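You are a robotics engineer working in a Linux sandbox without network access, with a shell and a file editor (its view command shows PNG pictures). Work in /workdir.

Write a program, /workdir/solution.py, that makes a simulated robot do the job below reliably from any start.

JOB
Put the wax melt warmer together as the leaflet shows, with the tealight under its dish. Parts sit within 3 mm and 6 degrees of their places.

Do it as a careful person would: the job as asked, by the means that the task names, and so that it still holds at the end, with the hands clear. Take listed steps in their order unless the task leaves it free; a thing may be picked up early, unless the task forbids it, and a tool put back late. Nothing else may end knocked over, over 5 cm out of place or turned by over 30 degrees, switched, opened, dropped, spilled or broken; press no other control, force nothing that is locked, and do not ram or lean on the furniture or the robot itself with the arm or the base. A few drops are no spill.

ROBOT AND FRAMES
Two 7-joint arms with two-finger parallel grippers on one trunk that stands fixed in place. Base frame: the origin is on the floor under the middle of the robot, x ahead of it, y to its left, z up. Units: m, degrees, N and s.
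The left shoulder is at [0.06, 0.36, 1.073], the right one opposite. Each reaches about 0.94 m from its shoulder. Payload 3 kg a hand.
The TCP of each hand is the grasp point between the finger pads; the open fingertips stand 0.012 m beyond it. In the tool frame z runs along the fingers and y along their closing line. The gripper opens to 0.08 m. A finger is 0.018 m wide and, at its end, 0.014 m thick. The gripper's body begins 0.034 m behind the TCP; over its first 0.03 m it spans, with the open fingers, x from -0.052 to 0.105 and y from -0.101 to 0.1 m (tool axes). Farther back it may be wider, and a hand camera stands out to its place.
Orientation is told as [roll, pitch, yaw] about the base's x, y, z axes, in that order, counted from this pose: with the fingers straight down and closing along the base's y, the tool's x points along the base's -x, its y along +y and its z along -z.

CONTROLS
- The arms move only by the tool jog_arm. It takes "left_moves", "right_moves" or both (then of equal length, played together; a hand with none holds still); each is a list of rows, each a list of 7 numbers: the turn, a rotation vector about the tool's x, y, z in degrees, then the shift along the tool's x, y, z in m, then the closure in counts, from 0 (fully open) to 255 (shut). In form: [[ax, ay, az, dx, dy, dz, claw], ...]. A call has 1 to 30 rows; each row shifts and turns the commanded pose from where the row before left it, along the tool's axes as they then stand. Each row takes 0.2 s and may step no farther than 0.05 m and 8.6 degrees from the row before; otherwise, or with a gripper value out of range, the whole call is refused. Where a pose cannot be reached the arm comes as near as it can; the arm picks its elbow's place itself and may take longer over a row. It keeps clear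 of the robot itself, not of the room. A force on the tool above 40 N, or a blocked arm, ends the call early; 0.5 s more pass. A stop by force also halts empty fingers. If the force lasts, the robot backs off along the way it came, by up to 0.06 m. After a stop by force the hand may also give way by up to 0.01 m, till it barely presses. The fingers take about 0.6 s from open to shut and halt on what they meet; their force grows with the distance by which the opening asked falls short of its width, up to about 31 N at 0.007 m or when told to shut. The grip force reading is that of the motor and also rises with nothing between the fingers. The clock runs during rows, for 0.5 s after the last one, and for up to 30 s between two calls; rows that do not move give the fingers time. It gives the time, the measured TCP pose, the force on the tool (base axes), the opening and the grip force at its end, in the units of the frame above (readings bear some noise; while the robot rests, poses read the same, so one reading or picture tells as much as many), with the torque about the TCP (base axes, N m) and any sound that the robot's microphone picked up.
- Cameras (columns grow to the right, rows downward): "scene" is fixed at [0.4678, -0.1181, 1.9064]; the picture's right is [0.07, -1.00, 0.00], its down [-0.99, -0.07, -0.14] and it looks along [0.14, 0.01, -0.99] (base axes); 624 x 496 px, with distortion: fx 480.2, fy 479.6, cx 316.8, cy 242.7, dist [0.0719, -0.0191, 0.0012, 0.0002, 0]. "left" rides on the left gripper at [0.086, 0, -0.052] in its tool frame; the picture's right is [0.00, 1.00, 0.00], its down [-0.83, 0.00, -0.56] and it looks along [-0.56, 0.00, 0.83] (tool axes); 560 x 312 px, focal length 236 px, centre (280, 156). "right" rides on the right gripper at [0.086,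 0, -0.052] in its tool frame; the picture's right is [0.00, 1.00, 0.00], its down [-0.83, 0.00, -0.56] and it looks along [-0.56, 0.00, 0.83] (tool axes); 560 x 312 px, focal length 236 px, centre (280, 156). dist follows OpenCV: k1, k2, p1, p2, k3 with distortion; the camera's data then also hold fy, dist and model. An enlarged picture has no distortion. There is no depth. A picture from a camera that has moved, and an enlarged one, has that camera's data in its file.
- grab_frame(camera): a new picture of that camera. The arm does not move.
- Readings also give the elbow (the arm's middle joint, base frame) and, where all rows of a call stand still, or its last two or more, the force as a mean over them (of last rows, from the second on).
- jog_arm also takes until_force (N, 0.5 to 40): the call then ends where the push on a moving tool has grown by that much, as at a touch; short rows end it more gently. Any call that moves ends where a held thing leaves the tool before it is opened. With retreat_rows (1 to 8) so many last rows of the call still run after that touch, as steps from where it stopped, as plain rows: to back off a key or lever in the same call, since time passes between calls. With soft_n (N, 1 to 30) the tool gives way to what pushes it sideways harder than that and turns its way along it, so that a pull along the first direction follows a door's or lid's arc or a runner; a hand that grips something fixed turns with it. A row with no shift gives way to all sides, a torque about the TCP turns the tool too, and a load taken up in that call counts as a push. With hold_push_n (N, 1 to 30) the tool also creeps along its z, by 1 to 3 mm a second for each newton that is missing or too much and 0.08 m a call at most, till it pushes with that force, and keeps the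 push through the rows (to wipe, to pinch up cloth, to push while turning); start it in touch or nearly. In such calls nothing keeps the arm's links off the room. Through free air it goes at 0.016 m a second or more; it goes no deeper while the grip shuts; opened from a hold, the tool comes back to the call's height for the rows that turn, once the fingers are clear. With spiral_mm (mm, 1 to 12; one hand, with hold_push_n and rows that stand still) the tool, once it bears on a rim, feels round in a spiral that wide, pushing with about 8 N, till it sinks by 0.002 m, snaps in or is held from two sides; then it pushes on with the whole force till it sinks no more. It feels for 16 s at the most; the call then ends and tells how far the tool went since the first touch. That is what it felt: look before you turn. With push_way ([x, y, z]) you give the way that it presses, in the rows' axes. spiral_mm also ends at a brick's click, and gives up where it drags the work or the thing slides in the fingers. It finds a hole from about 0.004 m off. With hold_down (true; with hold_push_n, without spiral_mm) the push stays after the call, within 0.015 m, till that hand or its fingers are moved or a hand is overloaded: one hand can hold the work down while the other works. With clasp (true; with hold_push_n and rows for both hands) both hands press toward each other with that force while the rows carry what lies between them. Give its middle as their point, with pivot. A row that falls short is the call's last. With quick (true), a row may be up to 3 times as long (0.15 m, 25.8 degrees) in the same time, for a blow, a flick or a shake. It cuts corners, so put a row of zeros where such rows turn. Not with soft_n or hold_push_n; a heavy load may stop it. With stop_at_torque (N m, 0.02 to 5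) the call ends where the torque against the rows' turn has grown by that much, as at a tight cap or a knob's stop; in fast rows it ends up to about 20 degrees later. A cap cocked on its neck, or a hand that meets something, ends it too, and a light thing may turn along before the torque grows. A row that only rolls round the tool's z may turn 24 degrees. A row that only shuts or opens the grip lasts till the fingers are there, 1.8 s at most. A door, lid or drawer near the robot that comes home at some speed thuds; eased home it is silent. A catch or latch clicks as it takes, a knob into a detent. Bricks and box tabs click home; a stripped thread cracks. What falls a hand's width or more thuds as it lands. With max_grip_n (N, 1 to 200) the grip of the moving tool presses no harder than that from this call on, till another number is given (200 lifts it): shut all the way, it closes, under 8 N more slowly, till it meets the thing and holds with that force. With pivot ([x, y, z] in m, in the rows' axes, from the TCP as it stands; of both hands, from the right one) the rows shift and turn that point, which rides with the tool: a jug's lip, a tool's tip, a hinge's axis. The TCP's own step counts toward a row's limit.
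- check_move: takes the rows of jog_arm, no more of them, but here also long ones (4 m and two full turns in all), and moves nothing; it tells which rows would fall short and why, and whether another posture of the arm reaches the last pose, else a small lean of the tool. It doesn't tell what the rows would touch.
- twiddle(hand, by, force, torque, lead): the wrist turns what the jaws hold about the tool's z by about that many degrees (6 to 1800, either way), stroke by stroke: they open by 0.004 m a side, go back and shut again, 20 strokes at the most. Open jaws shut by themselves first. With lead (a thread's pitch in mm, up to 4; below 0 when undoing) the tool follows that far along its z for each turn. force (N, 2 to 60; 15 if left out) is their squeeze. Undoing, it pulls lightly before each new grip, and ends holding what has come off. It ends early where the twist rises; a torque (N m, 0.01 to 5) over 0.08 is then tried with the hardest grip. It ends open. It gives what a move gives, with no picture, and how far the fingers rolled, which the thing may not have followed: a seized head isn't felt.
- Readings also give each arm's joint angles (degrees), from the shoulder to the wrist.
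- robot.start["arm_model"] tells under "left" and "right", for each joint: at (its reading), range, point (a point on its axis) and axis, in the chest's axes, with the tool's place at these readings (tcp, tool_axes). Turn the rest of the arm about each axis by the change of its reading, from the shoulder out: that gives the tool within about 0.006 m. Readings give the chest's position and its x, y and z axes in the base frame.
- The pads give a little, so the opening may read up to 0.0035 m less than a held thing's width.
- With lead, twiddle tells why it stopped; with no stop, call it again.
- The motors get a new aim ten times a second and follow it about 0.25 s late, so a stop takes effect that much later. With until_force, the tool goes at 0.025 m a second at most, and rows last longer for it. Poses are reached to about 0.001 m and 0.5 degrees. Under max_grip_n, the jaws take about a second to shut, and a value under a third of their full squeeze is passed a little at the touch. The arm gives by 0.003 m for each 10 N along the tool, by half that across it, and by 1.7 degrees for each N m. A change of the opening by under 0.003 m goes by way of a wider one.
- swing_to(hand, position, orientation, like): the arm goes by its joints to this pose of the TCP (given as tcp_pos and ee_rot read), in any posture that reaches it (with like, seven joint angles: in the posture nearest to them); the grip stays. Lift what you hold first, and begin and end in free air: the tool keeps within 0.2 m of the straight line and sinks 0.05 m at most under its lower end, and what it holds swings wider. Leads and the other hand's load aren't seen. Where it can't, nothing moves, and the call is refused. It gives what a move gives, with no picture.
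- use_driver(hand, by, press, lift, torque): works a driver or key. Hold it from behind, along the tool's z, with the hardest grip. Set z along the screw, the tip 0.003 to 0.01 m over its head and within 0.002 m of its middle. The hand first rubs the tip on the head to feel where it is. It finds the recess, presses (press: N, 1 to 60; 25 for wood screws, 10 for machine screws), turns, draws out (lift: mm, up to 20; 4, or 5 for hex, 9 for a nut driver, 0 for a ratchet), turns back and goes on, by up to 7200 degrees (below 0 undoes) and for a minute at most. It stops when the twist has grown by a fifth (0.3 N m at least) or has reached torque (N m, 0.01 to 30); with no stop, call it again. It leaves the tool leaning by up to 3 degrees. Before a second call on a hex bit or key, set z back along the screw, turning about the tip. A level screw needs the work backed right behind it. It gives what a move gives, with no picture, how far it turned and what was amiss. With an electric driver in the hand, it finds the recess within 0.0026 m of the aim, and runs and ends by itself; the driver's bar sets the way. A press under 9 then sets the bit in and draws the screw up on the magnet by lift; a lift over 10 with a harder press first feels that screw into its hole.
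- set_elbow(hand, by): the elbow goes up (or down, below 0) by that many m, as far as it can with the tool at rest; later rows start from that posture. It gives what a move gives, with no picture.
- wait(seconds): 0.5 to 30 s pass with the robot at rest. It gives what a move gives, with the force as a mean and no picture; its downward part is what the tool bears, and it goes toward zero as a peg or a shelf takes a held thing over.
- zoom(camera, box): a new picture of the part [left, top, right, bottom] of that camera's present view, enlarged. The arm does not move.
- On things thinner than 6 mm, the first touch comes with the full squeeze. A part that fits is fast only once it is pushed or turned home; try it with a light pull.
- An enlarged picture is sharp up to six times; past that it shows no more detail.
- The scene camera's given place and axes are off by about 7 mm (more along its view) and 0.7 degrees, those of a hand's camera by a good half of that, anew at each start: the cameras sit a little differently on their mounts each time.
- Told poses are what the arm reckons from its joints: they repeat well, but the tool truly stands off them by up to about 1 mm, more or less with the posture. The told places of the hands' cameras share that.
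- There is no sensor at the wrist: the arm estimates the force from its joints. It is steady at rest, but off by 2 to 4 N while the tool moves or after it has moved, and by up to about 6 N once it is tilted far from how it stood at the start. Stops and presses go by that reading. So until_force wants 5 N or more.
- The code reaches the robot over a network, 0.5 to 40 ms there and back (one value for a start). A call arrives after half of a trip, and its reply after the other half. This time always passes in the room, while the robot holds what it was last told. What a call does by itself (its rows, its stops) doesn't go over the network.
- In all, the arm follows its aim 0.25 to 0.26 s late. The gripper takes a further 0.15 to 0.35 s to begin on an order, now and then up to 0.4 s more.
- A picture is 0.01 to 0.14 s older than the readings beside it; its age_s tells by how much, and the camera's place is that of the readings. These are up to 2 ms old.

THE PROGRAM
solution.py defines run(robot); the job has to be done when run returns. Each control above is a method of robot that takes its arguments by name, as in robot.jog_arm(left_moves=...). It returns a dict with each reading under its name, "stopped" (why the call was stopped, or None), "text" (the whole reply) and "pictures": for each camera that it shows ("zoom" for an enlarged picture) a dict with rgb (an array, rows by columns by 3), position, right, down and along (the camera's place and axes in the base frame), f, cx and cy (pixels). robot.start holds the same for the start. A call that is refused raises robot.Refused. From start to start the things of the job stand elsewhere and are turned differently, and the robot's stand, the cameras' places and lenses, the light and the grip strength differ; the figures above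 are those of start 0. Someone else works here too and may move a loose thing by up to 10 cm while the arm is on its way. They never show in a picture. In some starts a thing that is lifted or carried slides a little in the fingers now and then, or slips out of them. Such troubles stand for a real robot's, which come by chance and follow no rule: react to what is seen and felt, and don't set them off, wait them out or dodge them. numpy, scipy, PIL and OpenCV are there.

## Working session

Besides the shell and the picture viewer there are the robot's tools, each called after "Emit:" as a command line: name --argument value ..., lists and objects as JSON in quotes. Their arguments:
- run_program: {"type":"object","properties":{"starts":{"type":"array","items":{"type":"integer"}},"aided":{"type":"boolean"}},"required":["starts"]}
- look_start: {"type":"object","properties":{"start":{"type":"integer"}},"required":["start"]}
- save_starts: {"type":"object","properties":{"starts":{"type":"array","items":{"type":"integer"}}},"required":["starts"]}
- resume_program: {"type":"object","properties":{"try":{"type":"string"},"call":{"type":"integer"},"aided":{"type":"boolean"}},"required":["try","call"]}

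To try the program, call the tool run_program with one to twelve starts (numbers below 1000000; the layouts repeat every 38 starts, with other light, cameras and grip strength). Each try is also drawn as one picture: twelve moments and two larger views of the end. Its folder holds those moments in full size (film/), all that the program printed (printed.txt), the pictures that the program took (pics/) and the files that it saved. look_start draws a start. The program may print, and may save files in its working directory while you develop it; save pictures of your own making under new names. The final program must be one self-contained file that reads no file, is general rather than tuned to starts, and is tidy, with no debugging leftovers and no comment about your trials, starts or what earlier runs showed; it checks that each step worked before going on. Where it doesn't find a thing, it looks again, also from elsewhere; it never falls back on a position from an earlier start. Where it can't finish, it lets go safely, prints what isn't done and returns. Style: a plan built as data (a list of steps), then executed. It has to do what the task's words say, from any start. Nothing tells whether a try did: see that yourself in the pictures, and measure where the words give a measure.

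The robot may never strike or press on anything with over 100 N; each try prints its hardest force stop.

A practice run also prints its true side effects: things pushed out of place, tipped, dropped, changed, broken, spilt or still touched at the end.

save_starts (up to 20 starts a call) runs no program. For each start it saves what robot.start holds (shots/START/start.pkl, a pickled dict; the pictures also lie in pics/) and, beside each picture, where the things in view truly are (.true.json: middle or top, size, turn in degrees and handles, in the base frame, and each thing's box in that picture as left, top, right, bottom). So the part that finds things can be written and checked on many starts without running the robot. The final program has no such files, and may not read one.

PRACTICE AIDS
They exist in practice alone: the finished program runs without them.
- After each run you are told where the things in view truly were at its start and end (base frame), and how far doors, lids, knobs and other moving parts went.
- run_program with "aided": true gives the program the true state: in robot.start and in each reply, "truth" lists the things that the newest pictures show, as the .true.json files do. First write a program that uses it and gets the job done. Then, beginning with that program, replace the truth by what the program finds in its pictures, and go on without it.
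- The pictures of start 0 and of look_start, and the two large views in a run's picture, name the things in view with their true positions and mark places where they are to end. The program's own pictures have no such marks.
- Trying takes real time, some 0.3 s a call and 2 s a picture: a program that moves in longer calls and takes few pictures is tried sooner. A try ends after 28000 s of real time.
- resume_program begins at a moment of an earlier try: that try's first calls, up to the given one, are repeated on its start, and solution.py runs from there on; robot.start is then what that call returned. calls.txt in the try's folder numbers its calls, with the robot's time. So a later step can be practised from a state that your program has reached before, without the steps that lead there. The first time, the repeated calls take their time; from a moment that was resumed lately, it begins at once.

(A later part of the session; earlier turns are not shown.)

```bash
            raise Setback(f"the {self.load.shape.name} has shifted in the fingers")
        self.load.pose = inv(self.arm.pose) @ view.held.pose

    def put_in(self, seat):
        """Carry the held part over its seat, line it up and lower it until it sits."""
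        shape, hold = seat.shape, HOLDS[seat.shape]
        height = hold.depth + ENTRY
        _, index = best_goal(shape, inv(self.load.pose), self.goals(seat), self.obstacles())
        if index is None:
            raise Setback(f"the {shape.name} cannot be put in as it is held")
        self.travel(raised(self.goals(seat)[index] @ inv(self.load.pose), height))
        for _ in range(3):
            view, seen = self.look(), self.base.middle
            self.measure_load(view)
            if fit(self.warmer, [view], SLIDING, covers=self.things) < 0.35 or norm(self.base.middle - seen) > 0.004:
                raise Setback("the warmer base is no longer where it was")
            tool = self.goals(seat)[index] @ inv(self.load.pose)
            self.arm.settle(raised(tool, hold.depth + 0.005), self.load.pose[:3, 3])
            self.arm.lower(hold.depth + 0.011, 0.002)
            self.arm.rest()
            self.check_grip()
            if self.arm.pose[2, 3] - tool[2, 3] < 0.0025:
                self.seated[seat] = Thing(shape, self.place_of(seat))
                self.release()
                return
            self.arm.go(sweep(self.arm.pose, raised(tool, height), 0.01))
        raise Setback(f"the {shape.name} does not go into its place")

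    def release(self):
        hold, self.load = HOLDS[self.load.shape], None
        self.arm.open_to(hold.width + hold.room)
        self.arm.go([within_reach(pose) for pose in sweep(self.arm.pose, raised(self.arm.pose, HOVER), 0.015)])

    def fill(self, step, seats):
        """One go at a step: fetch a part, put it in and check the warmer."""
        shape = step.seats[0].shape
        parts = sorted((part for part in self.loose if part.shape is shape),
                       key=lambda part: norm(part.middle - self.base.middle))
        if not parts and not self.load:
            raise Setback(f"no {shape.name} is to be seen")
        source = parts[-1].middle if parts else self.arm.pose[:3, 3]
        seat = max((seat for seat in step.seats if seat not in self.seated),
                   key=lambda seat: norm(self.place_of(seat)[:3, 3] - source))
        for part in parts:
            if not self.load:
                self.examine(part)
                way = self.choose(part, self.goals(seat))
                if way:
                    self.pick(part, way[0])
        if not self.load:
            raise Setback(f"the hand cannot get at the {shape.name}")
        self.put_in(seat)
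        self.inspect(seats)

    def done(self, step):
        return sum(seat in self.seated for seat in step.seats) >= step.count


RECESS = (Seat(TEALIGHT, (0.0, 0.0, 0.016)),)
SOCKETS = tuple(Seat(LEG, (x, y, 0.006)) for x, y, _ in LEG_CIRCLE)
PINS = (Seat(RING, (0.0, 0.0, 0.092)),)
BORE = (Seat(DISH, (0.0, 0.0, 0.084)),)

PLAN = [Step("put the tealight into the base's recess", RECESS),
        Step("stand the first leg in the base", SOCKETS, 1),
        Step("stand the second leg in the base", SOCKETS, 2),
        Step("stand the third leg in the base", SOCKETS, 3),
        Step("lay the carrier ring on the legs' pins", PINS),
        Step("set the melt dish into the ring", BORE)]
MOST_SETBACKS = 5


def run(robot):
    left = Arm(robot, "left")
    left.follow(sweep(left.pose, shift(0.36, 0.36, 1.27) @ FINGERS_DOWN))
    fitter = Fitter(robot)
    seats, setbacks, fresh = [], 0, False
    while setbacks < MOST_SETBACKS:
        try:
            if not fresh:
                fitter.survey(seats, STATIONS)
                fresh = True
            step = next((step for step in PLAN if not fitter.done(step)), None)
            if step is None:
                break
            seats += [seat for seat in step.seats if seat not in seats]
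            fitter.fill(step, seats)
        except (Setback, robot.Refused) as setback:
            print(f"Setback: {setback}")
            setbacks, fresh = setbacks + 1, False
    for step in PLAN:
        if not fitter.done(step):
            print(f"Not done: {step.words}")
E
sed -i 's/^MOUNT_PLAY = /IN_HAND = freedom(5, 2, 5, 2, 8, 2)\nMOUNT_PLAY = /' src/b_vision.py
cat > dev/wrap.py <<'E'


# ======================= development wrapper (not part of the final file) =======================
import builtins, pickle, time, traceback
np.set_printoptions(suppress=True, linewidth=200, precision=1)
_SH = {'warmer base': BASE, 'white tealight': TEALIGHT, 'brass leg': LEG, 'carrier ring': RING, 'melt dish': DISH}
class _Rec:
    def __init__(s, robot):
        s.robot = robot; s.start = robot.start; s.Refused = robot.Refused; s.calls = []; s.t = 0; s.truth = []; s.last = {}; s.r = robot.start
    def __getattr__(s, name):
        def call(**k):
            try: r = getattr(s.robot, name)(**k)
            except s.Refused as e:
                s.calls.append((name, k, str(e))); _log('REFUSED', name, e); raise
            q = dict(r)
            if q.get('pictures'): q['pictures'] = {c: {a: b for a, b in p.items() if a != 'rgb'} for c, p in q['pictures'].items()}
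            s.calls.append((name, k, q)); s.t = r.get('t', s.t)
            if 'right_tcp_pos' in r: s.r = r
            if r.get('stopped'): _log('  stopped:', r['stopped'][:90], r['right_tcp_pos'], r['right_ft_force'])
            for l in r['text'].split('\n'):
                if 'sound' in l or 'short' in l: _log('  text:', l[:200])
            if name in ('grab_frame', 'zoom') and r.get('truth'):
                s.truth = r['truth']
                for t in s.truth:
                    if t['name'] == 'brass leg': continue
                    o = s.last.get(t['name']); s.last[t['name']] = t
                    if o and norm(np.subtract(o['centre'], t['centre'])) > .0035 and not (_F and (_F[0].load and _F[0].load.shape is _SH.get(t['name']) or any(q.shape is _SH.get(t['name']) for q in _F[0].seated))):
                        _log('  TRUTH MOVED', t['name'], o['centre'], o['yaw'], '->', t['centre'], t['yaw'], t['tilt'])
            return r
        return call
_R = []; _F = []; _L = []; _OUT = []
def _log(*a):
    _L.append('%3d %6.1f ' % (len(_R[0].calls), _R[0].t) + ' '.join(map(str, a)))
def print(*a):
    _log('PRINT', *a); _OUT.append(' '.join(map(str, a))[:70])
def _cmp(th):
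    T = [t for t in _R[0].truth if _SH.get(t['name']) is th.shape]
    m = th.middle + th.axis * (.00275 if th.shape is TEALIGHT else 0)
    s = '%s@%s t%.1f' % (th.shape.name.split()[-1], (m * 1e3).round().astype(int), tilt_of(th.axis))
    if not T: return s
    t = min(T, key=lambda t: norm(t['centre'] - m))
    return s + '/%s e%s' % (t['tilt'], (m - t['centre']) * 1e3) + (' y%.1f' % wrap(heading(th.pose[:3, 0]) - t['yaw'] - 90, 120) if th.shape.holes else '')
_S = []
_agreement = agreement
def agreement(things, *a, **k):
    v = _agreement(things, *a, **k); _S.append('%s%.2f' % (things[0].shape.name.split()[-1][0], v)); return v
def _hook(cls, name, after):
    f = getattr(cls, name, None)
    if f is None: return
    def g(s, *a, **k):
        if isinstance(s, Workbench): _F[:] = [s]
        t0 = time.process_time(); n = len(_S); r = None
        try:
            r = f(s, *a, **k); return r
        finally:
            try: _log(name, '(%.1fs)' % (time.process_time() - t0), after(s, r, *a), '|', ' '.join(_S[n:][-14:]))
            except Exception as e: _log(name, 'log error', repr(e))
            del _S[n:]
    setattr(cls, name, g)
def _tool(p): return '%s yaw%.0f tilt%.0f s%.3f' % ((p[:3, 3] * 1e3).round(1), yaw_of(p), tilt_of(-p[:3, 2]), stretch_of(p))
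_hook(Workbench, 'survey', lambda s, r, *a: '; '.join(map(_cmp, s.things)))
_hook(Workbench, 'calibrate', lambda s, r, *a: '%s %s %s' % (s.camera.offset[:3] * 1e3, np.degrees(s.camera.offset[3:]), _cmp(s.base)))
_hook(Workbench, 'inspect', lambda s, r, *a: '; '.join(map(_cmp, s.warmer)))
_sits = Workbench.sits
def _s(s, part, seat):
    r = _sits(s, part, seat)
    if not r: _log('  not sitting', _cmp(part))
    return r
Workbench.sits = _s
_hook(Workbench, 'examine', lambda s, r, p, *a: _cmp(p))
_hook(Fitter, 'choose', lambda s, r, p, *a: r and _tool(p.pose @ r[0]) + ' -> ' + _tool(r[1] @ r[0]))
_hook(Fitter, 'pick', lambda s, r, p, g: '%s off%s open %s' % (_cmp(p), (s.arm.pose - p.pose @ g)[:3, 3] * 1e3, s.arm.opening))
_ml = Fitter.measure_load
def _m(s, *a):
    b = s.load.pose; m = s.load.middle; r = _ml(s, *a); s._d = 'slid %s %s' % ((s.load.middle - m) * 1e3, turn_of(s.load.pose @ inv(b))); return r
Fitter.measure_load = _m
_hook(Fitter, 'measure_load', lambda s, r, *a: _cmp(Thing(s.load.shape, s.arm.pose @ s.load.pose)) + ' ' + s.__dict__.pop('_d', ''))
_hook(Fitter, 'put_in', lambda s, r, *a: _cmp(s.base))
_hook(Fitter, 'put_down', lambda s, r, *a: '')
_hook(Arm, 'lower', lambda s, r, *a: _tool(s.pose) + (' foot %s' % (carry(inv(_F[0].base.pose) @ s.pose, _F[0].load.pose[:3, 3]) * 1e3) if _F[0].load else ''))
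_run = run
def run(robot, save=True):
    _R[:] = [_Rec(robot)]; _F[:] = []; _L[:] = []; _OUT[:] = []
    try: _run(_R[0])
    except Exception:
        _log(traceback.format_exc()); _OUT.append('CRASH ' + traceback.format_exc()[-200:])
    if save:
        open('log.txt', 'w').write('\n'.join(_L) + '\n')
        pickle.dump(({k: v for k, v in robot.start.items() if k != 'pictures'}, _R[0].calls), open('calls.pkl', 'wb'))
        builtins.print(' | '.join(_OUT)[:400] or 'ok')
E
cat > build.sh <<'E'
#!/bin/bash
cd /workdir
cat src/a_geometry.py <(echo) src/b_vision.py src/c_motion.py src/d_job.py > solution.py
[ "$1" = final ] || cat dev/wrap.py $1 >> solution.py
python -c "import ast;ast.parse(open('solution.py').read())"; wc -l solution.py
E
chmod +x build.sh; ./build.sh
cat > tmp/plan.py <<'E'
# offline feasibility of the planner on the true layouts
import json,glob,sys
exec(open('solution.py').read());print=builtins.print
class Rob:
    start=pickle.load(open('shots/0/start.pkl','rb'));Refused=KeyError
    def check_move(s,**k): return {'text':''}
def layout(i):
    T={}
    for f in glob.glob(f'shots/{i}/pics/*.true.json'):
        for t in json.load(open(f))['things']: T[t['name'],tuple(t['centre'])]=t
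    _R[:]=[_Rec(Rob())];F=Fitter(_R[0]);W=[np.empty((0,3))]
    for t in T.values():
        P=shift(*t['centre'][:2],t['foot_top_z'][0])@turn(z=t['yaw']+90)
        if t['name']=='warmer base':F.base=Thing(BASE,P)
        elif t['name'] in _SH:F.loose.append(Thing(_SH[t['name']],P))
        elif t['name']=='leaflet':F.leaflet=shift(*t['centre'][:2],.91)@turn(z=t['yaw']+90)@shift(-.0965)@turn(y=-62)
        elif t['name']=='leg rack':W.append(carry(P,np.mgrid[-.03:.031:.003,-.075:.076:.003,.006:.027:.01].reshape(3,-1).T))
        elif t['name']=='ring rest':
            g=np.mgrid[-.048:.049:.003,-.07:.071:.003,.006:.015:.008].reshape(3,-1).T;W.append(carry(P,g[(abs(g[:,0])>.037)|(abs(g[:,1])<.006)]))
    F.wood=np.vstack(W);return F
if __name__=='__main__':
  for i in range(38):
    F=layout(i);out=[]
    if F.base is None: print(i,'no base');continue
    for st in PLAN:
        sh=st.seats[0].shape;parts=sorted((p for p in F.loose if p.shape is sh),key=lambda p:norm(p.middle-F.base.middle))
        if not parts: out.append('-');continue
        seat=max((s for s in st.seats if s not in F.seated),key=lambda s:norm(F.place_of(s)[:3,3]-parts[-1].middle));p=parts[0]
        t0=time.time();w=F.choose(p,F.goals(seat));t1=time.time();F.loose.remove(p)
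        if w:
            a,b=p.pose@w[0],raised(w[1]@w[0],HOLDS[sh].depth+ENTRY);r=F.obstacles().route(a,b,[HOLDS[sh].width],Thing(sh,inv(w[0])))
            out.append('%s y%d/%d t%d/%d z%d %.1f+%.1fs'%(sh.name[-3:],yaw_of(a),yaw_of(b),round(tilt_of(-a[:3,2])),round(tilt_of(-b[:3,2])),1e3*max((q@inv(w[0]))[2,3] for q in r[1])-910,t1-t0,time.time()-t1))
        else: out.append(sh.name+' NONE')
        F.seated[seat]=Thing(sh,F.place_of(seat))
    print(i,'L' if F.leaflet is not None else '-','|'.join(out))
E
python tmp/plan.py
```

```text
1333 solution.py
0 - ght y15/2 t0/0 z40 3.0+0.1s|leg y45/4 t0/0 z43 0.2+0.1s|leg y45/4 t0/0 z43 0.2+0.1s|leg y30/34 t0/0 z43 0.4+0.1s|ing y19/-40 t0/0 z126 0.2+0.6s|ish y-9/0 t0/0 z120 0.3+0.3s
1 - ght y0/12 t0/0 z40 2.5+0.1s|leg y30/-2 t0/0 z43 0.1+0.0s|leg y30/12 t0/0 z43 0.1+0.0s|leg y30/28 t0/0 z43 0.2+0.0s|ing y10/10 t0/0 z126 0.1+0.6s|ish y-10/0 t0/0 z120 0.2+0.3s
2 - ght y0/5 t0/0 z40 2.9+0.1s|leg y45/5 t0/0 z43 0.1+0.0s|leg y45/5 t0/0 z43 0.1+0.1s|leg y44/36 t0/0 z43 0.3+0.1s|ing y10/13 t0/0 z126 0.1+0.5s|ish y-10/4 t0/0 z120 0.3+0.3s
3 - ght y0/4 t0/0 z40 2.2+0.1s|leg y45/0 t0/0 z43 0.2+0.1s|leg y44/0 t0/0 z43 0.1+0.1s|leg y30/30 t0/0 z43 0.3+0.1s|ing y20/-34 t0/0 z118 0.2+0.5s|ish y20/15 t0/0 z120 0.4+0.4s
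4 - ght y0/5 t0/0 z40 1.7+0.1s|leg y45/1 t0/0 z43 0.2+0.1s|leg y30/0 t16/16 z44 0.1+0.1s|leg y30/30 t0/0 z43 0.3+0.0s|ing y-10/8 t8/8 z126 0.0+0.9s|ish y0/-7 t0/0 z120 0.3+0.3s
5 - ght y15/15 t0/0 z40 2.3+0.1s|leg y45/4 t0/0 z43 0.1+0.0s|leg y45/4 t0/0 z43 0.1+0.1s|leg y44/-11 t0/0 z43 0.3+0.0s|ing y20/23 t0/0 z126 0.2+0.9s|ish y-10/9 t0/0 z120 0.3+0.4s
6 - ght y-14/11 t0/0 z40 2.0+0.2s|leg y45/1 t0/0 z43 0.1+0.0s|leg y45/1 t0/0 z43 0.2+0.1s|leg y30/17 t0/0 z43 0.1+0.0s|ing y39/26 t16/16 z126 0.1+0.6s|ish y-19/-1 t0/0 z120 0.1+0.4s
7 - ght y-15/0 t0/0 z40 2.6+0.2s|leg y59/9 t0/0 z43 0.2+0.1s|leg y59/10 t0/0 z43 0.2+0.1s|leg y30/10 t0/0 z43 0.2+0.1s|ing y10/-7 t0/0 z118 0.2+0.8s|ish y-10/7 t0/0 z120 0.2+0.3s
8 - ght y14/17 t8/8 z56 1.0+0.2s|leg y30/0 t8/8 z43 0.1+0.1s|leg y30/29 t16/16 z44 0.1+0.1s|leg y30/14 t0/0 z43 0.1+0.1s|ing y10/40 t8/8 z126 0.1+0.8s|ish y0/15 t8/8 z120 0.2+0.5s
9 - ght y0/17 t8/8 z40 2.3+0.2s|leg y30/5 t16/16 z44 0.1+0.1s|leg y45/5 t0/0 z43 0.2+0.1s|leg y30/36 t8/8 z43 0.4+0.0s|ing y10/11 t24/24 z126 0.0+0.5s|ish y-9/0 t8/8 z120 0.2+0.4s
10 - ght y14/-3 t8/8 z40 1.5+0.2s|leg y30/8 t16/16 z44 0.1+0.1s|leg y45/-5 t0/0 z43 0.2+0.1s|leg y29/8 t8/8 z43 0.1+0.1s|ing y59/12 t16/16 z126 0.1+1.0s|ish y0/-7 t8/8 z120 0.3+0.4s
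11 - ght y0/0 t0/0 z40 2.5+0.1s|leg y30/1 t0/0 z43 0.2+0.1s|leg y30/1 t0/0 z43 0.2+0.0s|leg y30/-13 t0/0 z43 0.4+0.1s|ing y30/-35 t0/0 z118 0.2+0.9s|ish y-10/11 t0/0 z120 0.4+0.8s
12 - ght y-15/10 t0/0 z40 3.5+0.3s|leg y45/1 t0/0 z43 0.2+0.1s|leg y45/16 t0/0 z43 0.2+0.1s|leg y29/16 t0/0 z43 0.4+0.1s|ing y-20/25 t16/16 z126 0.1+0.9s|ish y0/12 t8/8 z120 0.3+0.9s
13 - ght y-14/9 t0/0 z40 2.6+0.2s|leg y44/0 t0/0 z43 0.2+0.1s|leg y30/16 t8/8 z43 0.1+0.1s|leg y30/-14 t0/0 z43 0.5+0.1s|ing y-10/28 t16/16 z126 0.1+0.5s|ish y-10/15 t0/0 z120 0.3+0.6s
14 - ght y0/4 t0/0 z40 2.6+0.1s|leg y45/0 t0/0 z43 0.2+0.1s|leg y45/0 t0/0 z43 0.2+0.1s|leg y30/-14 t0/0 z43 0.4+0.1s|ing y10/31 t0/0 z118 0.4+0.8s|ish y10/4 t0/0 z119 0.5+0.4s
15 - ght y0/12 t0/0 z40 3.2+0.1s|leg y30/-5 t0/0 z43 0.2+0.1s|leg y45/9 t0/0 z43 0.2+0.1s|leg y30/24 t0/0 z43 0.4+0.1s|ing y0/16 t0/0 z126 0.2+0.9s|ish y-9/1 t0/0 z120 0.4+0.6s
16 - ght y-14/3 t8/8 z40 1.7+0.2s|leg y60/10 t0/0 z51 0.3+0.1s|leg y59/10 t0/0 z43 0.2+0.1s|leg y30/-4 t0/0 z43 0.4+0.1s|ing y-10/-26 t0/0 z118 0.2+0.5s|ish y-10/11 t0/0 z120 0.4+0.5s
17 - ght y0/6 t0/0 z40 2.8+0.1s|leg y45/3 t0/0 z43 0.1+0.1s|leg y45/18 t0/0 z43 0.1+0.0s|leg y30/-12 t8/8 z43 0.2+0.0s|ing y59/15 t16/16 z126 0.1+0.6s|ish y-10/15 t8/8 z120 0.1+0.6s
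18 - ght y-15/15 t0/0 z40 3.1+0.2s|leg y30/9 t0/0 z43 0.2+0.1s|leg y30/9 t0/0 z43 0.2+0.1s|leg y30/10 t0/0 z43 0.3+0.1s|ing y0/42 t0/0 z118 0.2+0.7s|ish y-10/14 t0/0 z120 0.6+0.6s
19 - ght y0/11 t8/8 z40 1.0+0.1s|leg y45/0 t0/0 z43 0.2+0.1s|leg y45/0 t0/0 z43 0.2+0.0s|leg y30/31 t0/0 z43 0.4+0.0s|ing y-40/45 t0/0 z118 0.1+0.5s|ish y-9/0 t0/0 z120 0.2+0.4s
20 - ght y0/13 t0/0 z40 3.5+0.2s|leg y30/8 t0/0 z51 0.2+0.1s|leg y29/8 t0/0 z43 0.2+0.1s|leg y30/-6 t0/0 z43 0.5+0.1s|ing y-20/4 t8/8 z126 0.1+0.8s|ish y-10/21 t0/0 z120 0.1+0.4s
21 - ght y-15/5 t0/0 z48 3.4+0.1s|leg y30/10 t0/0 z43 0.2+0.1s|leg y29/9 t0/0 z43 0.2+0.1s|leg y30/-5 t0/0 z43 0.7+0.1s|ing y0/-29 t8/8 z126 0.1+1.1s|ish y-10/10 t0/0 z120 0.2+0.5s
22 - ght y14/-1 t8/8 z40 0.8+0.2s|leg y44/8 t0/0 z43 0.3+0.1s|leg y45/8 t0/0 z43 0.2+0.1s|leg y30/-7 t0/0 z43 0.5+0.1s|ing y-20/7 t8/8 z126 0.1+1.3s|ish y-10/12 t0/0 z120 0.6+0.6s
23 - ght y0/3 t0/0 z40 3.3+0.2s|leg y45/4 t0/0 z51 0.3+0.3s|leg y45/4 t0/0 z43 0.2+0.1s|leg y29/3 t0/0 z43 0.2+0.1s|ing y-19/43 t0/0 z118 0.4+0.8s|ish y-19/-8 t0/0 z120 0.4+0.5s
24 - ght y0/-4 t8/8 z40 1.5+0.1s|leg y29/7 t16/16 z44 0.1+0.3s|leg y45/6 t0/0 z35 0.1+0.1s|leg y30/7 t8/8 z35 0.1+0.1s|ing y39/0 t8/8 z126 0.1+0.3s|ish y-10/-1 t8/8 z120 0.3+0.4s
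25 - ght y15/2 t0/0 z40 3.0+0.1s|leg y60/0 t0/0 z51 0.2+0.1s|leg y60/29 t0/0 z43 0.3+0.1s|leg y45/15 t0/0 z43 0.2+0.1s|ing y10/44 t0/0 z126 0.3+0.6s|ish y-9/6 t0/0 z120 0.3+0.4s
26 - ght y0/14 t0/0 z40 2.4+0.1s|leg y45/8 t0/0 z51 0.1+0.2s|leg y45/9 t0/0 z35 0.1+0.1s|leg y29/39 t0/0 z35 0.3+0.1s|ing y39/-8 t0/0 z126 0.2+0.4s|ish y-10/1 t0/0 z120 0.2+0.2s
27 - ght y-15/6 t0/0 z40 2.9+0.1s|leg y60/2 t0/0 z43 0.2+0.1s|leg y60/2 t0/0 z43 0.3+0.1s|leg y30/2 t0/0 z43 0.3+0.0s|ing y-10/36 t0/0 z126 0.2+1.5s|ish y19/10 t0/0 z120 0.8+0.9s
28 - ght y0/6 t24/24 z40 0.3+0.2s|leg y45/-4 t0/0 z51 0.2+0.2s|leg y45/10 t0/0 z43 0.2+0.1s|leg y29/-19 t0/0 z43 0.5+0.1s|ing y-20/22 t8/8 z126 0.1+1.1s|ish y-19/0 t0/0 z120 0.3+0.3s
29 - ght y0/14 t0/0 z40 2.9+0.1s|leg y45/8 t0/0 z51 0.1+0.1s|leg y45/8 t0/0 z43 0.2+0.0s|leg y30/8 t0/0 z43 0.2+0.1s|ing y10/41 t0/0 z118 0.3+0.8s|ish y0/15 t0/0 z120 0.5+0.6s
30 - ght y0/9 t0/0 z40 2.8+0.3s|leg y44/5 t0/0 z43 0.2+0.1s|leg y45/5 t0/0 z43 0.2+0.1s|leg y30/35 t0/0 z43 0.6+0.1s|ing y0/12 t0/0 z118 0.3+0.8s|ish y-9/3 t0/0 z120 0.3+0.3s
31 - ght y14/13 t0/0 z40 2.4+0.1s|leg y45/6 t0/0 z43 0.2+0.1s|leg y45/6 t0/0 z43 0.2+0.1s|leg y45/6 t0/0 z43 0.3+0.1s|ing y10/-8 t0/0 z118 0.2+0.9s|ish y-10/5 t0/0 z120 0.7+0.7s
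32 - ght y14/11 t0/0 z40 3.2+0.1s|leg y45/12 t0/0 z43 0.2+0.1s|leg y45/12 t0/0 z43 0.1+0.0s|leg y30/41 t0/0 z43 0.4+0.1s|ing y10/-27 t0/0 z126 0.1+0.6s|ish y-10/0 t0/0 z120 0.3+0.3s
33 - ght y0/7 t0/0 z40 3.5+0.2s|leg y45/10 t0/0 z43 0.2+0.1s|leg y45/10 t0/0 z43 0.2+0.1s|leg y30/-4 t0/0 z43 0.5+0.1s|ing y0/17 t0/0 z126 0.2+0.7s|ish y-9/16 t0/0 z120 0.6+0.5s
34 - ght y29/4 t0/0 z40 2.5+0.1s|leg y60/2 t0/0 z51 0.2+0.2s|leg y60/17 t0/0 z43 0.2+0.1s|leg y30/2 t0/0 z43 0.2+0.1s|ing y0/47 t0/0 z126 0.2+1.0s|ish y-10/-2 t0/0 z120 0.4+0.4s
35 - ght y14/10 t0/0 z40 2.4+0.1s|leg y30/5 t0/0 z51 0.2+0.1s|leg y29/20 t0/0 z43 0.1+0.0s|leg y30/-9 t0/0 z43 0.4+0.1s|ing y20/25 t0/0 z118 0.2+0.7s|ish y-9/18 t0/0 z120 0.3+0.4s
36 - ght y-14/3 t0/0 z40 2.3+0.1s|leg y45/-3 t0/0 z43 0.2+0.1s|leg y45/-3 t0/0 z43 0.2+0.1s|leg y30/-3 t0/0 z43 0.2+0.1s|ing y0/15 t8/8 z126 0.1+1.2s|ish y20/5 t0/0 z120 0.4+0.6s
37 - ght y15/5 t0/0 z40 3.1+0.1s|leg y30/12 t0/0 z51 0.2+0.2s|leg y29/11 t0/0 z43 0.2+0.1s|leg y29/26 t0/0 z43 0.4+0.1s|ing y-10/49 t0/0 z118 0.3+0.6s|ish y-10/-1 t0/0 z120 0.4+0.5s
```

Emit:
run_program --starts '[0,9]' --aided true

```text
start 0: the program ran to its end; ended at 273 s after 182 calls; force stops 0; side effects: none; picture: runs/008_start0/film.png
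truly, at the start (base frame, m): warmer base middle [0.644, -0.267, 0.921], turned 93.0 degrees; white tealight middle [0.76, -0.221, 0.921], turned 165.0 degrees; brass leg middle [0.534, -0.026, 0.964], turned -92.0 degrees; brass leg middle [0.532, -0.076, 0.964], turned -92.0 degrees; brass leg middle [0.531, -0.126, 0.964], turned -92.0 degrees; carrier ring middle [0.721, -0.018, 0.928], turned -87.0 degrees; melt dish middle [0.581, -0.438, 0.926], turned -38.0 degrees; leg rack middle [0.532, -0.076, 0.923], turned -92.0 degrees; ring rest middle [0.721, -0.018, 0.917], turned -87.0 degrees
truly, at the end (base frame, m): warmer base middle [0.644, -0.267, 0.921], turned 93.0 degrees; white tealight middle [0.645, -0.267, 0.937], turned 169.0 degrees; brass leg middle [0.534, -0.026, 0.964], turned -92.0 degrees; brass leg middle [0.672, -0.309, 0.966], turned -134.0 degrees; brass leg middle [0.531, -0.126, 0.964], turned -92.0 degrees; carrier ring middle [0.721, -0.018, 0.928], turned -87.0 degrees; melt dish middle [0.581, -0.438, 0.926], turned -38.0 degrees; leg rack middle [0.532, -0.076, 0.923], turned -92.0 degrees; ring rest middle [0.721, -0.018, 0.917], turned -87.0 degrees; leaflet middle [0.951, -0.205, 1.043], turned -97.0 degrees
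Setback: the brass leg is not where it was seen | Setback: the brass leg is not where it was seen | Setback: the brass leg is not where it was seen | Setback: the warmer base is not to be seen | Setback: the warmer base is not to be seen | Not done: stand the second leg in the base | Not done: stand the third leg in the base | Not done: lay the carrier ring on the legs' pins | Not done: set the me

start 9: the program ran to its end; ended at 298 s after 185 calls; force stops 0; side effects: mw leg2 is still touched; picture: runs/008_start9/film.png
truly, at the start (base frame, m): warmer base middle [0.826, -0.228, 0.921], turned -93.0 degrees; white tealight middle [0.679, -0.315, 0.921], turned 69.0 degrees; brass leg middle [0.7, -0.048, 0.964], turned -84.0 degrees; brass leg middle [0.704, -0.098, 0.964], turned -84.0 degrees; brass leg middle [0.709, -0.148, 0.964], turned -84.0 degrees; carrier ring middle [0.873, -0.039, 0.928], turned -94.0 degrees; melt dish middle [0.816, -0.422, 0.926], turned 3.0 degrees; leg rack middle [0.704, -0.098, 0.923], turned -84.0 degrees; ring rest middle [0.873, -0.039, 0.917], turned -94.0 degrees
truly, at the end (base frame, m): warmer base middle [0.826, -0.228, 0.921], turned -93.0 degrees; white tealight middle [0.827, -0.229, 0.937], turned 87.0 degrees; brass leg middle [0.7, -0.048, 0.964], turned -84.0 degrees; brass leg middle [0.704, -0.098, 0.964], turned -84.0 degrees; brass leg middle [0.619, -0.052, 1.179], turned -127.0 degrees; carrier ring middle [0.873, -0.039, 0.928], turned -94.0 degrees; melt dish middle [0.816, -0.422, 0.926], turned 3.0 degrees; leg rack middle [0.704, -0.098, 0.923], turned -84.0 degrees; ring rest middle [0.873, -0.039, 0.917], turned -94.0 degrees
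Setback: the hand cannot get at the tealight | Setback: the brass leg does not go into its place | Setback: the leaflet is not to be seen | Setback: the leaflet is not to be seen | Setback: the leaflet is not to be seen | Not done: stand the first leg in the base | Not done: stand the second leg in the base | Not done: stand the third leg in the base | Not done: lay the carrier ring on the legs' p
```

```bash
cd /workdir && cut -c1-520 runs/008_start0/log.txt; echo; cut -c1-520 runs/008_start9/log.txt
```

```text
 22   34.3 calibrate (2.3s) [ 6.5  0.9 -6.5] [ 0.1  0.  -0.5] base@[ 644 -267  921] t0.3/0 e[-0.   0.5 -0.2] y0.2 | b0.86 b0.80 b0.82 b0.94 d0.90 r0.82 t1.00 l0.74 l0.35 l0.44
 28   44.4 inspect (0.3s) base@[ 644 -267  920] t0.3/0 e[ 0.3  0.4 -0.6] y0.2 | b0.90 b0.93 b0.86
 28   44.4 survey (7.0s) base@[ 644 -267  920] t0.3/0 e[ 0.3  0.4 -0.6] y0.2; dish@[ 580 -438  926] t1.4/0 e[-0.5  0.5 -0. ]; ring@[721 -17 926] t0.2/0 e[ 0.2  0.8 -1.6] y0.2; tealight@[ 760 -221  919] t1.8/0 e[ 0.3  0.4 -1.6]; leg@[533 -19 960] t8.8/0 e[-0.8  7.3 -3.8]; leg@[531 -70 927] t102.9/0 e[ -0.9   6.2 -36.5]; leg@[531 -91 946] t89.5/0 e[ -1.2 -14.9 -17.9] | r0.82 t1.00 l0.48 l0.38 l0.40 l0.38 l0.67 l0.69 l0.50 l0.50 l0.36 l0.39 l0.33 l0.34
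 34   53.1 examine (0.4s) tealight@[ 760 -221  921] t0.3/0 e[ 0.3  0.2 -0.4] | t0.91 t0.96 t0.92 t0.86 t0.98
 35   53.1 choose (3.0s) [ 760.3 -220.8  928.9] yaw12 tilt0 s0.630 -> [ 644.4 -266.5  944.5] yaw16 tilt0 s0.511 | 
 44   67.0 lower (0.0s) [ 759.9 -221.   928.8] yaw12 tilt0 s0.629 | 
 48   70.8 pick (0.2s) tealight@[ 761 -221  921] t0.3/0 e[ 0.8  0.2 -0.3] off[-0.8 -0.2 -0.3] open 0.0371 | t1.00 t1.00
 51   76.2 measure_load (0.0s) tealight@[ 644 -267  955] t0.3/0 e[-0.   0.   0.7] slid [ 0.5  0.1 -0.3] [-0.5 -0.3 -0.1] | t0.88
 55   81.8   stopped: stopped in row 9 (right hand): the force on the tool changed by as much as was asked; the  [0.6443, -0.2673, 0.9447] [-1.2, 0.2, -0.1]
 55   81.8 lower (0.0s) [ 644.3 -267.3  944.7] yaw16 tilt1 s0.512 foot [ 0.5 -0.2 16.7] | 
 58   85.7 put_in (0.3s) base@[ 644 -267  921] t0.3/0 e[ 0.3  0.4 -0.3] y0.5 | b0.82
 66   96.8 inspect (0.5s) base@[ 644 -266  920] t0.2/0 e[ 0.4  0.5 -0.6] y0.2; tealight@[ 645 -267  936] t1.0/0 e[-0.2  0.3 -0.7] | b0.91 b0.96 b0.84 t0.95
 72  106.0 examine (0.4s) leg@[536 -84 925] t105.5/0 e[  4.   -7.7 -39.2] | l0.08 l0.20 l0.21 l0.16 l0.30
 72  106.0 PRINT Setback: the brass leg is not where it was seen
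 90  136.1 inspect (0.5s) base@[ 644 -267  920] t0.0/0 e[ 0.   0.4 -0.7] y0.2; tealight@[ 644 -267  936] t0.8/0 e[-0.6 -0.1 -1.2] | b0.88 b0.80 b0.96 t0.97 l0.00 l0.00 l0.00
 90  136.1 survey (5.7s) base@[ 644 -267  920] t0.0/0 e[ 0.   0.4 -0.7] y0.2; tealight@[ 644 -267  936] t0.8/0 e[-0.6 -0.1 -1.2]; dish@[ 581 -438  926] t1.2/0 e[-0.4  0.3 -0.2]; ring@[721 -17 927] t0.2/0 e[ 0.2  0.9 -1.2] y0.1; leg@[532 -52 937] t104.1/0 e[ -0.3  23.9 -26.7]; leg@[533 -68 994] t78.3/0 e[ 1.1  7.6 30.5]; leg@[531 -79 955] t84.4/0 e[-1.3 -3.  -8.6] | r0.82 t1.00 l0.44 l0.49 l0.33 l0.34 l0.44 l0.45 l0.47 l0.34 l0.47 l0.44 l0.53 l0.51
 96  145.4 examine (0.4s) leg@[529 -80 956] t82.3/0 e[-2.7 -4.  -7.8] | l0.07 l0.07 l0.08 l0.13 l0.04
 96  145.4 PRINT Setback: the brass leg is not where it was seen
114  175.2 inspect (0.4s) base@[ 644 -266  920] t0.0/0 e[ 0.1  0.5 -0.6] y0.2; tealight@[ 644 -267  936] t0.4/0 e[-0.6  0.1 -1. ] | b0.88 b0.80 b0.97 t0.95 l0.00 l0.00 l0.00
114  175.2 survey (5.0s) base@[ 644 -266  920] t0.0/0 e[ 0.1  0.5 -0.6] y0.2; tealight@[ 644 -267  936] t0.4/0 e[-0.6  0.1 -1. ]; dish@[ 581 -438  926] t1.1/0 e[-0.5  0.4 -0.3]; ring@[721 -17 927] t0.1/0 e[ 0.2  0.9 -1.2] y0.4; leg@[533 -73 991] t8.5/0 e[ 0.6  3.1 26.9]; leg@[532 -51 938] t105.6/0 e[ -2.3 -24.9 -26.1]; leg@[533 -11 973] t44.8/0 e[-0.7 15.3  8.5] | r0.86 t1.00 l0.46 l0.46 l0.38 l0.36 l0.42 l0.36 l0.35 l0.46 l0.41 l0.45 l0.60 l0.60
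120  185.0 examine (0.3s) leg@[532 -76 963] t0.0/0 e[ 0.1  0.1 -0.7] | l0.89 l0.62 l0.91 l0.96 l0.87
121  185.0 choose (0.1s) [532.1 -75.9 992.3] yaw46 tilt0 s0.480 -> [ 671.5 -308.3  994.4] yaw4 tilt0 s0.541 | 
130  198.5 lower (0.0s) [532.7 -75.6 991.5] yaw46 tilt0 s0.481 | 
134  202.0 pick (0.2s) leg@[533 -75 963] t0.0/0 e[ 1.1  1.1 -0.7] off[-0.2 -0.6 -0.4] open 0.0092 | l0.91 l0.91
137  209.4 measure_load (0.0s) leg@[ 671 -309  993] t1.4/0 e[ 0.8  0.2 -0.6] slid [-0.2  0.  -0.2] [ 0.   1.2 -0. ] | l0.96
141  216.0   stopped: stopped in row 14 (right hand): the force on the tool changed by as much as was asked; the [0.6711, -0.3085, 0.9939] [-1.6, 0.2, 1.3]
141  216.0 lower (0.0s) [ 671.1 -308.5  993.9] yaw3 tilt1 s0.537 foot [50.2  0.5  5.9] | 
144  219.9 put_in (0.2s) base@[ 644 -266  921] t0.0/0 e[ 0.3  0.8 -0.3] y0.1 | b0.95
152  231.0 inspect (0.7s) base@[ 644 -267  920] t0.0/0 e[ 0.2  0.4 -0.8] y0.2; tealight@[ 645 -267  936] t0.4/0 e[-0.4  0.2 -1.3]; leg@[ 672 -309  965] t0.3/0 e[-0.1  0.4 -0.8] | b0.89 b0.77 b0.91 t0.98 l1.00 l0.00 l0.00
158  240.7 examine (0.5s) leg@[535 -55 925] t78.9/0 e[  1.2 -29.1 -38.7] | l0.08 l0.06 l0.07 l0.09 l0.06
158  240.7 PRINT Setback: the brass leg is not where it was seen
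170  256.4 survey (1.8s) base@[ 644 -267  920] t0.0/0 e[ 0.2  0.4 -0.8] y0.2; tealight@[ 645 -267  936] t0.4/0 e[-0.4  0.2 -1.3]; leg@[ 672 -309  965] t0.3/0 e[-0.1  0.4 -0.8]; dish@[ 581 -438  926] t1.1/0 e[-0.5  0.4 -0.3]; ring@[721 -17 927] t0.1/0 e[ 0.2  0.9 -1.2] y0.4; leg@[535 -55 925] t78.9/0 e[  1.2 -29.1 -38.7]; leg@[533 -11 973] t44.8/0 e[-0.7 15.3  8.5] | b0.13 b0.30 b0.09 b0.16 b0.17 b0.16 b0.12 b0.15
170  256.4 PRINT Setback: the warmer base is not to be seen
182  272.9 survey (1.4s) base@[ 644 -267  920] t0.0/0 e[ 0.2  0.4 -0.8] y0.2; tealight@[ 645 -267  936] t0.4/0 e[-0.4  0.2 -1.3]; leg@[ 672 -309  965] t0.3/0 e[-0.1  0.4 -0.8]; dish@[ 581 -438  926] t1.1/0 e[-0.5  0.4 -0.3]; ring@[721 -17 927] t0.1/0 e[ 0.2  0.9 -1.2] y0.4; leg@[535 -55 925] t78.9/0 e[  1.2 -29.1 -38.7]; leg@[533 -11 973] t44.8/0 e[-0.7 15.3  8.5] | b0.18 b0.35 b0.13 b0.18 b0.14 b0.15 b0.13 b0.13
182  272.9 PRINT Setback: the warmer base is not to be seen
182  272.9 PRINT Not done: stand the second leg in the base
182  272.9 PRINT Not done: stand the third leg in the base
182  272.9 PRINT Not done: lay the carrier ring on the legs' pins
182  272.9 PRINT Not done: set the melt dish into the ring

 22   52.4 calibrate (1.5s) [ 2.3 -0.9  1.2] [-0.3 -0.4 -0. ] base@[ 827 -229  922] t0.2/0 e[ 0.8 -0.9  0.8] y-0.0 | b0.85 b0.80 b0.83 b0.93 d0.82 r0.67 t1.00 l0.67 l0.60 l0.63
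 28   61.8 inspect (0.3s) base@[ 827 -229  921] t0.2/0 e[ 0.8 -0.9  0.4] y-0.1 | b0.89 b0.90 b0.88
 28   61.8 survey (24.3s) base@[ 827 -229  921] t0.2/0 e[ 0.8 -0.9  0.4] y-0.1; dish@[ 816 -425  931] t6.9/0 e[-0.4 -2.6  4.7]; ring@[875 -41 928] t0.4/0 e[ 1.8 -1.7  0.3] y-1.3; tealight@[ 680 -317  921] t1.3/0 e[ 0.7 -1.8  0.4]; leg@[701 -50 963] t0.7/0 e[ 1.1 -1.6 -0.7]; leg@[ 710 -149  960] t0.9/0 e[ 1.5 -1.  -4.1]; leg@[706 -99 985] t1.4/0 e[ 1.6 -0.8 20.7] | r0.03 r0.02 r0.03 r0.01 r0.02 t1.00 l0.59 l0.54 l0.55 l0.58 l0.69 l0.54 l0.12 l0.09
 34   70.6 examine (0.3s) tealight@[ 680 -316  915] t176.6/0 e[ 0.5 -1.3 -5.6] | t0.82 t0.94 t0.95 t0.96 t0.95
 34   70.6 choose (0.0s) None | 
 34   70.6 PRINT Setback: the hand cannot get at the tealight
 52  114.7 inspect (0.4s) base@[ 827 -229  922] t0.0/0 e[ 0.8 -1.2  0.5] y0.0 | b0.88 b0.86 b0.91 t0.00
 52  114.7 survey (21.0s) base@[ 827 -229  922] t0.0/0 e[ 0.8 -1.2  0.5] y0.0; dish@[ 815 -425  931] t6.5/0 e[-0.5 -2.8  4.6]; ring@[874 -41 929] t0.6/0 e[ 1.5 -2.3  0.6] y0.1; tealight@[ 680 -317  921] t1.8/0 e[ 1.  -1.9 -0.1]; leg@[ 710 -149  964] t0.3/0 e[ 1.3 -1.4 -0. ]; leg@[701 -50 958] t0.6/0 e[ 1.  -1.8 -6. ]; leg@[ 706 -100  959] t0.3/0 e[ 1.8 -1.5 -4.5] | r0.05 r0.02 r0.02 r0.02 r0.02 t1.00 l0.60 l0.53 l0.66 l0.52 l0.64 l0.55 l0.23 l0.20
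 58  123.8 examine (0.3s) tealight@[ 680 -316  921] t0.9/0 e[ 0.6 -1.1  0.2] | t0.86 t0.93 t0.84 t0.99 t0.69
 59  123.8 choose (2.5s) [ 679.9 -316.   930.7] yaw0 tilt9 s0.506 -> [ 827.2 -229.   946.8] yaw18 tilt8 s0.666 | 
 68  136.7 lower (0.0s) [ 678.9 -315.   931.4] yaw0 tilt9 s0.505 | 
 72  141.3 pick (0.2s) tealight@[ 680 -315  921] t0.9/0 e[ 0.9 -0.5  0.3] off[-1.2  0.1  0.4] open 0.0372 | t0.86 t0.88
 75  147.3 measure_load (0.0s) tealight@[ 824 -230  956] t1.2/1 e[-0.9 -0.7  2.2] slid [ 1.7  0.4 -1.6] [-0.3  1.2  0. ] | t0.85
 79  152.1   stopped: stopped in row 6 (right hand): the force on the tool changed by as much as was asked; the  [0.8275, -0.2288, 0.9514] [-2.5, -0.5, 0.0]
 79  152.1 lower (0.0s) [ 827.5 -228.8  951.4] yaw17 tilt9 s0.662 foot [ 0.1 -0.2 21.5] | 
 83  155.2 measure_load (0.0s) tealight@[ 827 -229  955] t1.5/2 e[-1.5 -1.1  1.9] slid [ 0.3 -0.3  0.2] [ 0.1 -1.3  0.1] | t0.85
 87  160.2   stopped: stopped in row 7 (right hand): the force on the tool changed by as much as was asked; the  [0.8272, -0.2284, 0.9505] [-1.4, -1.8, -0.2]
 87  160.2 lower (0.0s) [ 827.2 -228.4  950.5] yaw18 tilt8 s0.666 foot [-0.3 -0.2 20.5] | 
 91  163.3 measure_load (0.0s) tealight@[ 827 -228  955] t4.8/4 e[-0.9 -0.4  0.9] slid [-1.   0.4  0.7] [ 0.2 -4.6 -0.1] | t0.85
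 95  168.5   stopped: stopped in row 7 (right hand): the force on the tool changed by as much as was asked; the  [0.8279, -0.229, 0.9468] [-1.1, -0.3, 1.7]
 95  168.5 lower (0.0s) [ 827.9 -229.   946.8] yaw18 tilt3 s0.684 foot [ 0.3 -0.4 16.3] | 
 98  172.2 put_in (0.6s) base@[ 826 -229  921] t0.0/0 e[ 0.2 -0.6  0.5] y0.2 | b0.86 b0.88 b0.88
106  182.2 inspect (0.4s) base@[ 827 -229  922] t0.1/0 e[ 0.7 -0.9  0.6] y0.0; tealight@[ 827 -229  937] t0.6/0 e[ 0.1 -0.2  0.5] | b0.84 b0.90 b0.88 t0.67
112  191.6 examine (0.4s) leg@[ 710 -148  964] t0.3/0 e[ 1.2 -0.4 -0. ] | l0.78 l0.70 l0.77 l0.77 l0.77
113  191.6 choose (0.1s) [ 709.3 -148.6  992.8] yaw15 tilt16 s0.549 -> [ 875.9 -231.6  995.4] yaw10 tilt16 s0.691 | 
122  204.5 lower (0.0s) [ 709.  -148.5  993.2] yaw15 tilt16 s0.548 | 
126  207.8 pick (0.2s) leg@[ 713 -147  964] t0.3/0 e[ 3.6  0.8 -0.1] off[-2.6 -1.1  0.6] open 0.0095 | l0.76 l0.74
129  214.0 measure_load (0.0s) leg@[ 877 -231  991] t0.4/0 e[ 3.2 -0.2 -4.4] slid [ 0.9 -0.   3.8] [-0.4 -0.4  0.1] | l0.93
133  219.3   stopped: stopped in row 9 (right hand): the force on the tool changed by as much as was asked; the  [0.8727, -0.231, 1.0111] [-0.6, -0.3, 0.1]
133  219.3 lower (0.0s) [ 872.7 -231.  1011.1] yaw11 tilt16 s0.691 foot [50.2  1.  17.2] | 
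137  222.7 measure_load (0.0s) leg@[ 877 -231  994] t0.5/1 e[ 4.2  0.1 -5. ] slid [-0.4 -0.1  0.6] [-0.1 -0.4  0. ] | l0.97
141  228.2   stopped: stopped in row 10 (right hand): the force on the tool changed by as much as was asked; the [0.8724, -0.2324, 1.0113] [-1.0, -0.8, 0.9]
141  228.2 lower (0.0s) [ 872.4 -232.4 1011.3] yaw11 tilt15 s0.692 foot [50.  -0.4 16.8] | 
145  231.6 measure_load (0.0s) leg@[ 877 -231  993] t0.9/1 e[ 4.7 -0.3 -6.4] slid [-0.1  0.   1.4] [-0.  -0.9  0. ] | l0.93
147  235.2   stopped: stopped in row 10 (right hand): the force on the tool changed by as much as was asked; the [0.8725, -0.2315, 1.0111] [0.4, -0.3, 1.4]
147  235.2 lower (0.0s) [ 872.5 -231.5 1011.1] yaw10 tilt14 s0.696 foot [49.9  0.3 15.2] | 
149  237.8 put_in (0.6s) base@[ 826 -229  922] t0.0/0 e[ 0.5 -0.8  0.6] y0.1 | b0.76 b0.79 b0.72
149  237.8 PRINT Setback: the brass leg does not go into its place
161  257.6 survey (0.7s) base@[ 826 -229  922] t0.0/0 e[ 0.5 -0.8  0.6] y0.1; tealight@[ 827 -229  938] t0.6/0 e[-0.1 -0.1  0.5]; dish@[ 815 -425  931] t6.5/0 e[-0.5 -2.8  4.6]; ring@[874 -41 929] t0.6/0 e[ 1.5 -2.3  0.6] y0.1; leg@[701 -50 958] t0.6/0 e[ 1.  -1.8 -6. ]; leg@[ 706 -100  959] t0.3/0 e[ 1.8 -1.5 -4.5] | 
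161  257.6 PRINT Setback: the leaflet is not to be seen
173  277.8 survey (0.7s) base@[ 826 -229  922] t0.0/0 e[ 0.5 -0.8  0.6] y0.1; tealight@[ 827 -229  938] t0.6/0 e[-0.1 -0.1  0.5]; dish@[ 815 -425  931] t6.5/0 e[-0.5 -2.8  4.6]; ring@[874 -41 929] t0.6/0 e[ 1.5 -2.3  0.6] y0.1; leg@[701 -50 958] t0.6/0 e[ 1.  -1.8 -6. ]; leg@[ 706 -100  959] t0.3/0 e[ 1.8 -1.5 -4.5] | 
173  277.8 PRINT Setback: the leaflet is not to be seen
185  297.9 survey (0.8s) base@[ 826 -229  922] t0.0/0 e[ 0.5 -0.8  0.6] y0.1; tealight@[ 827 -229  938] t0.6/0 e[-0.1 -0.1  0.5]; dish@[ 815 -425  931] t6.5/0 e[-0.5 -2.8  4.6]; ring@[874 -41 929] t0.6/0 e[ 1.5 -2.3  0.6] y0.1; leg@[701 -50 958] t0.6/0 e[ 1.  -1.8 -6. ]; leg@[ 706 -100  959] t0.3/0 e[ 1.8 -1.5 -4.5] | 
185  297.9 PRINT Setback: the leaflet is not to be seen
185  297.9 PRINT Not done: stand the first leg in the base
185  297.9 PRINT Not done: stand the second leg in the base
185  297.9 PRINT Not done: stand the third leg in the base
185  297.9 PRINT Not done: lay the carrier ring on the legs' pins
185  297.9 PRINT Not done: set the melt dish into the ring
```

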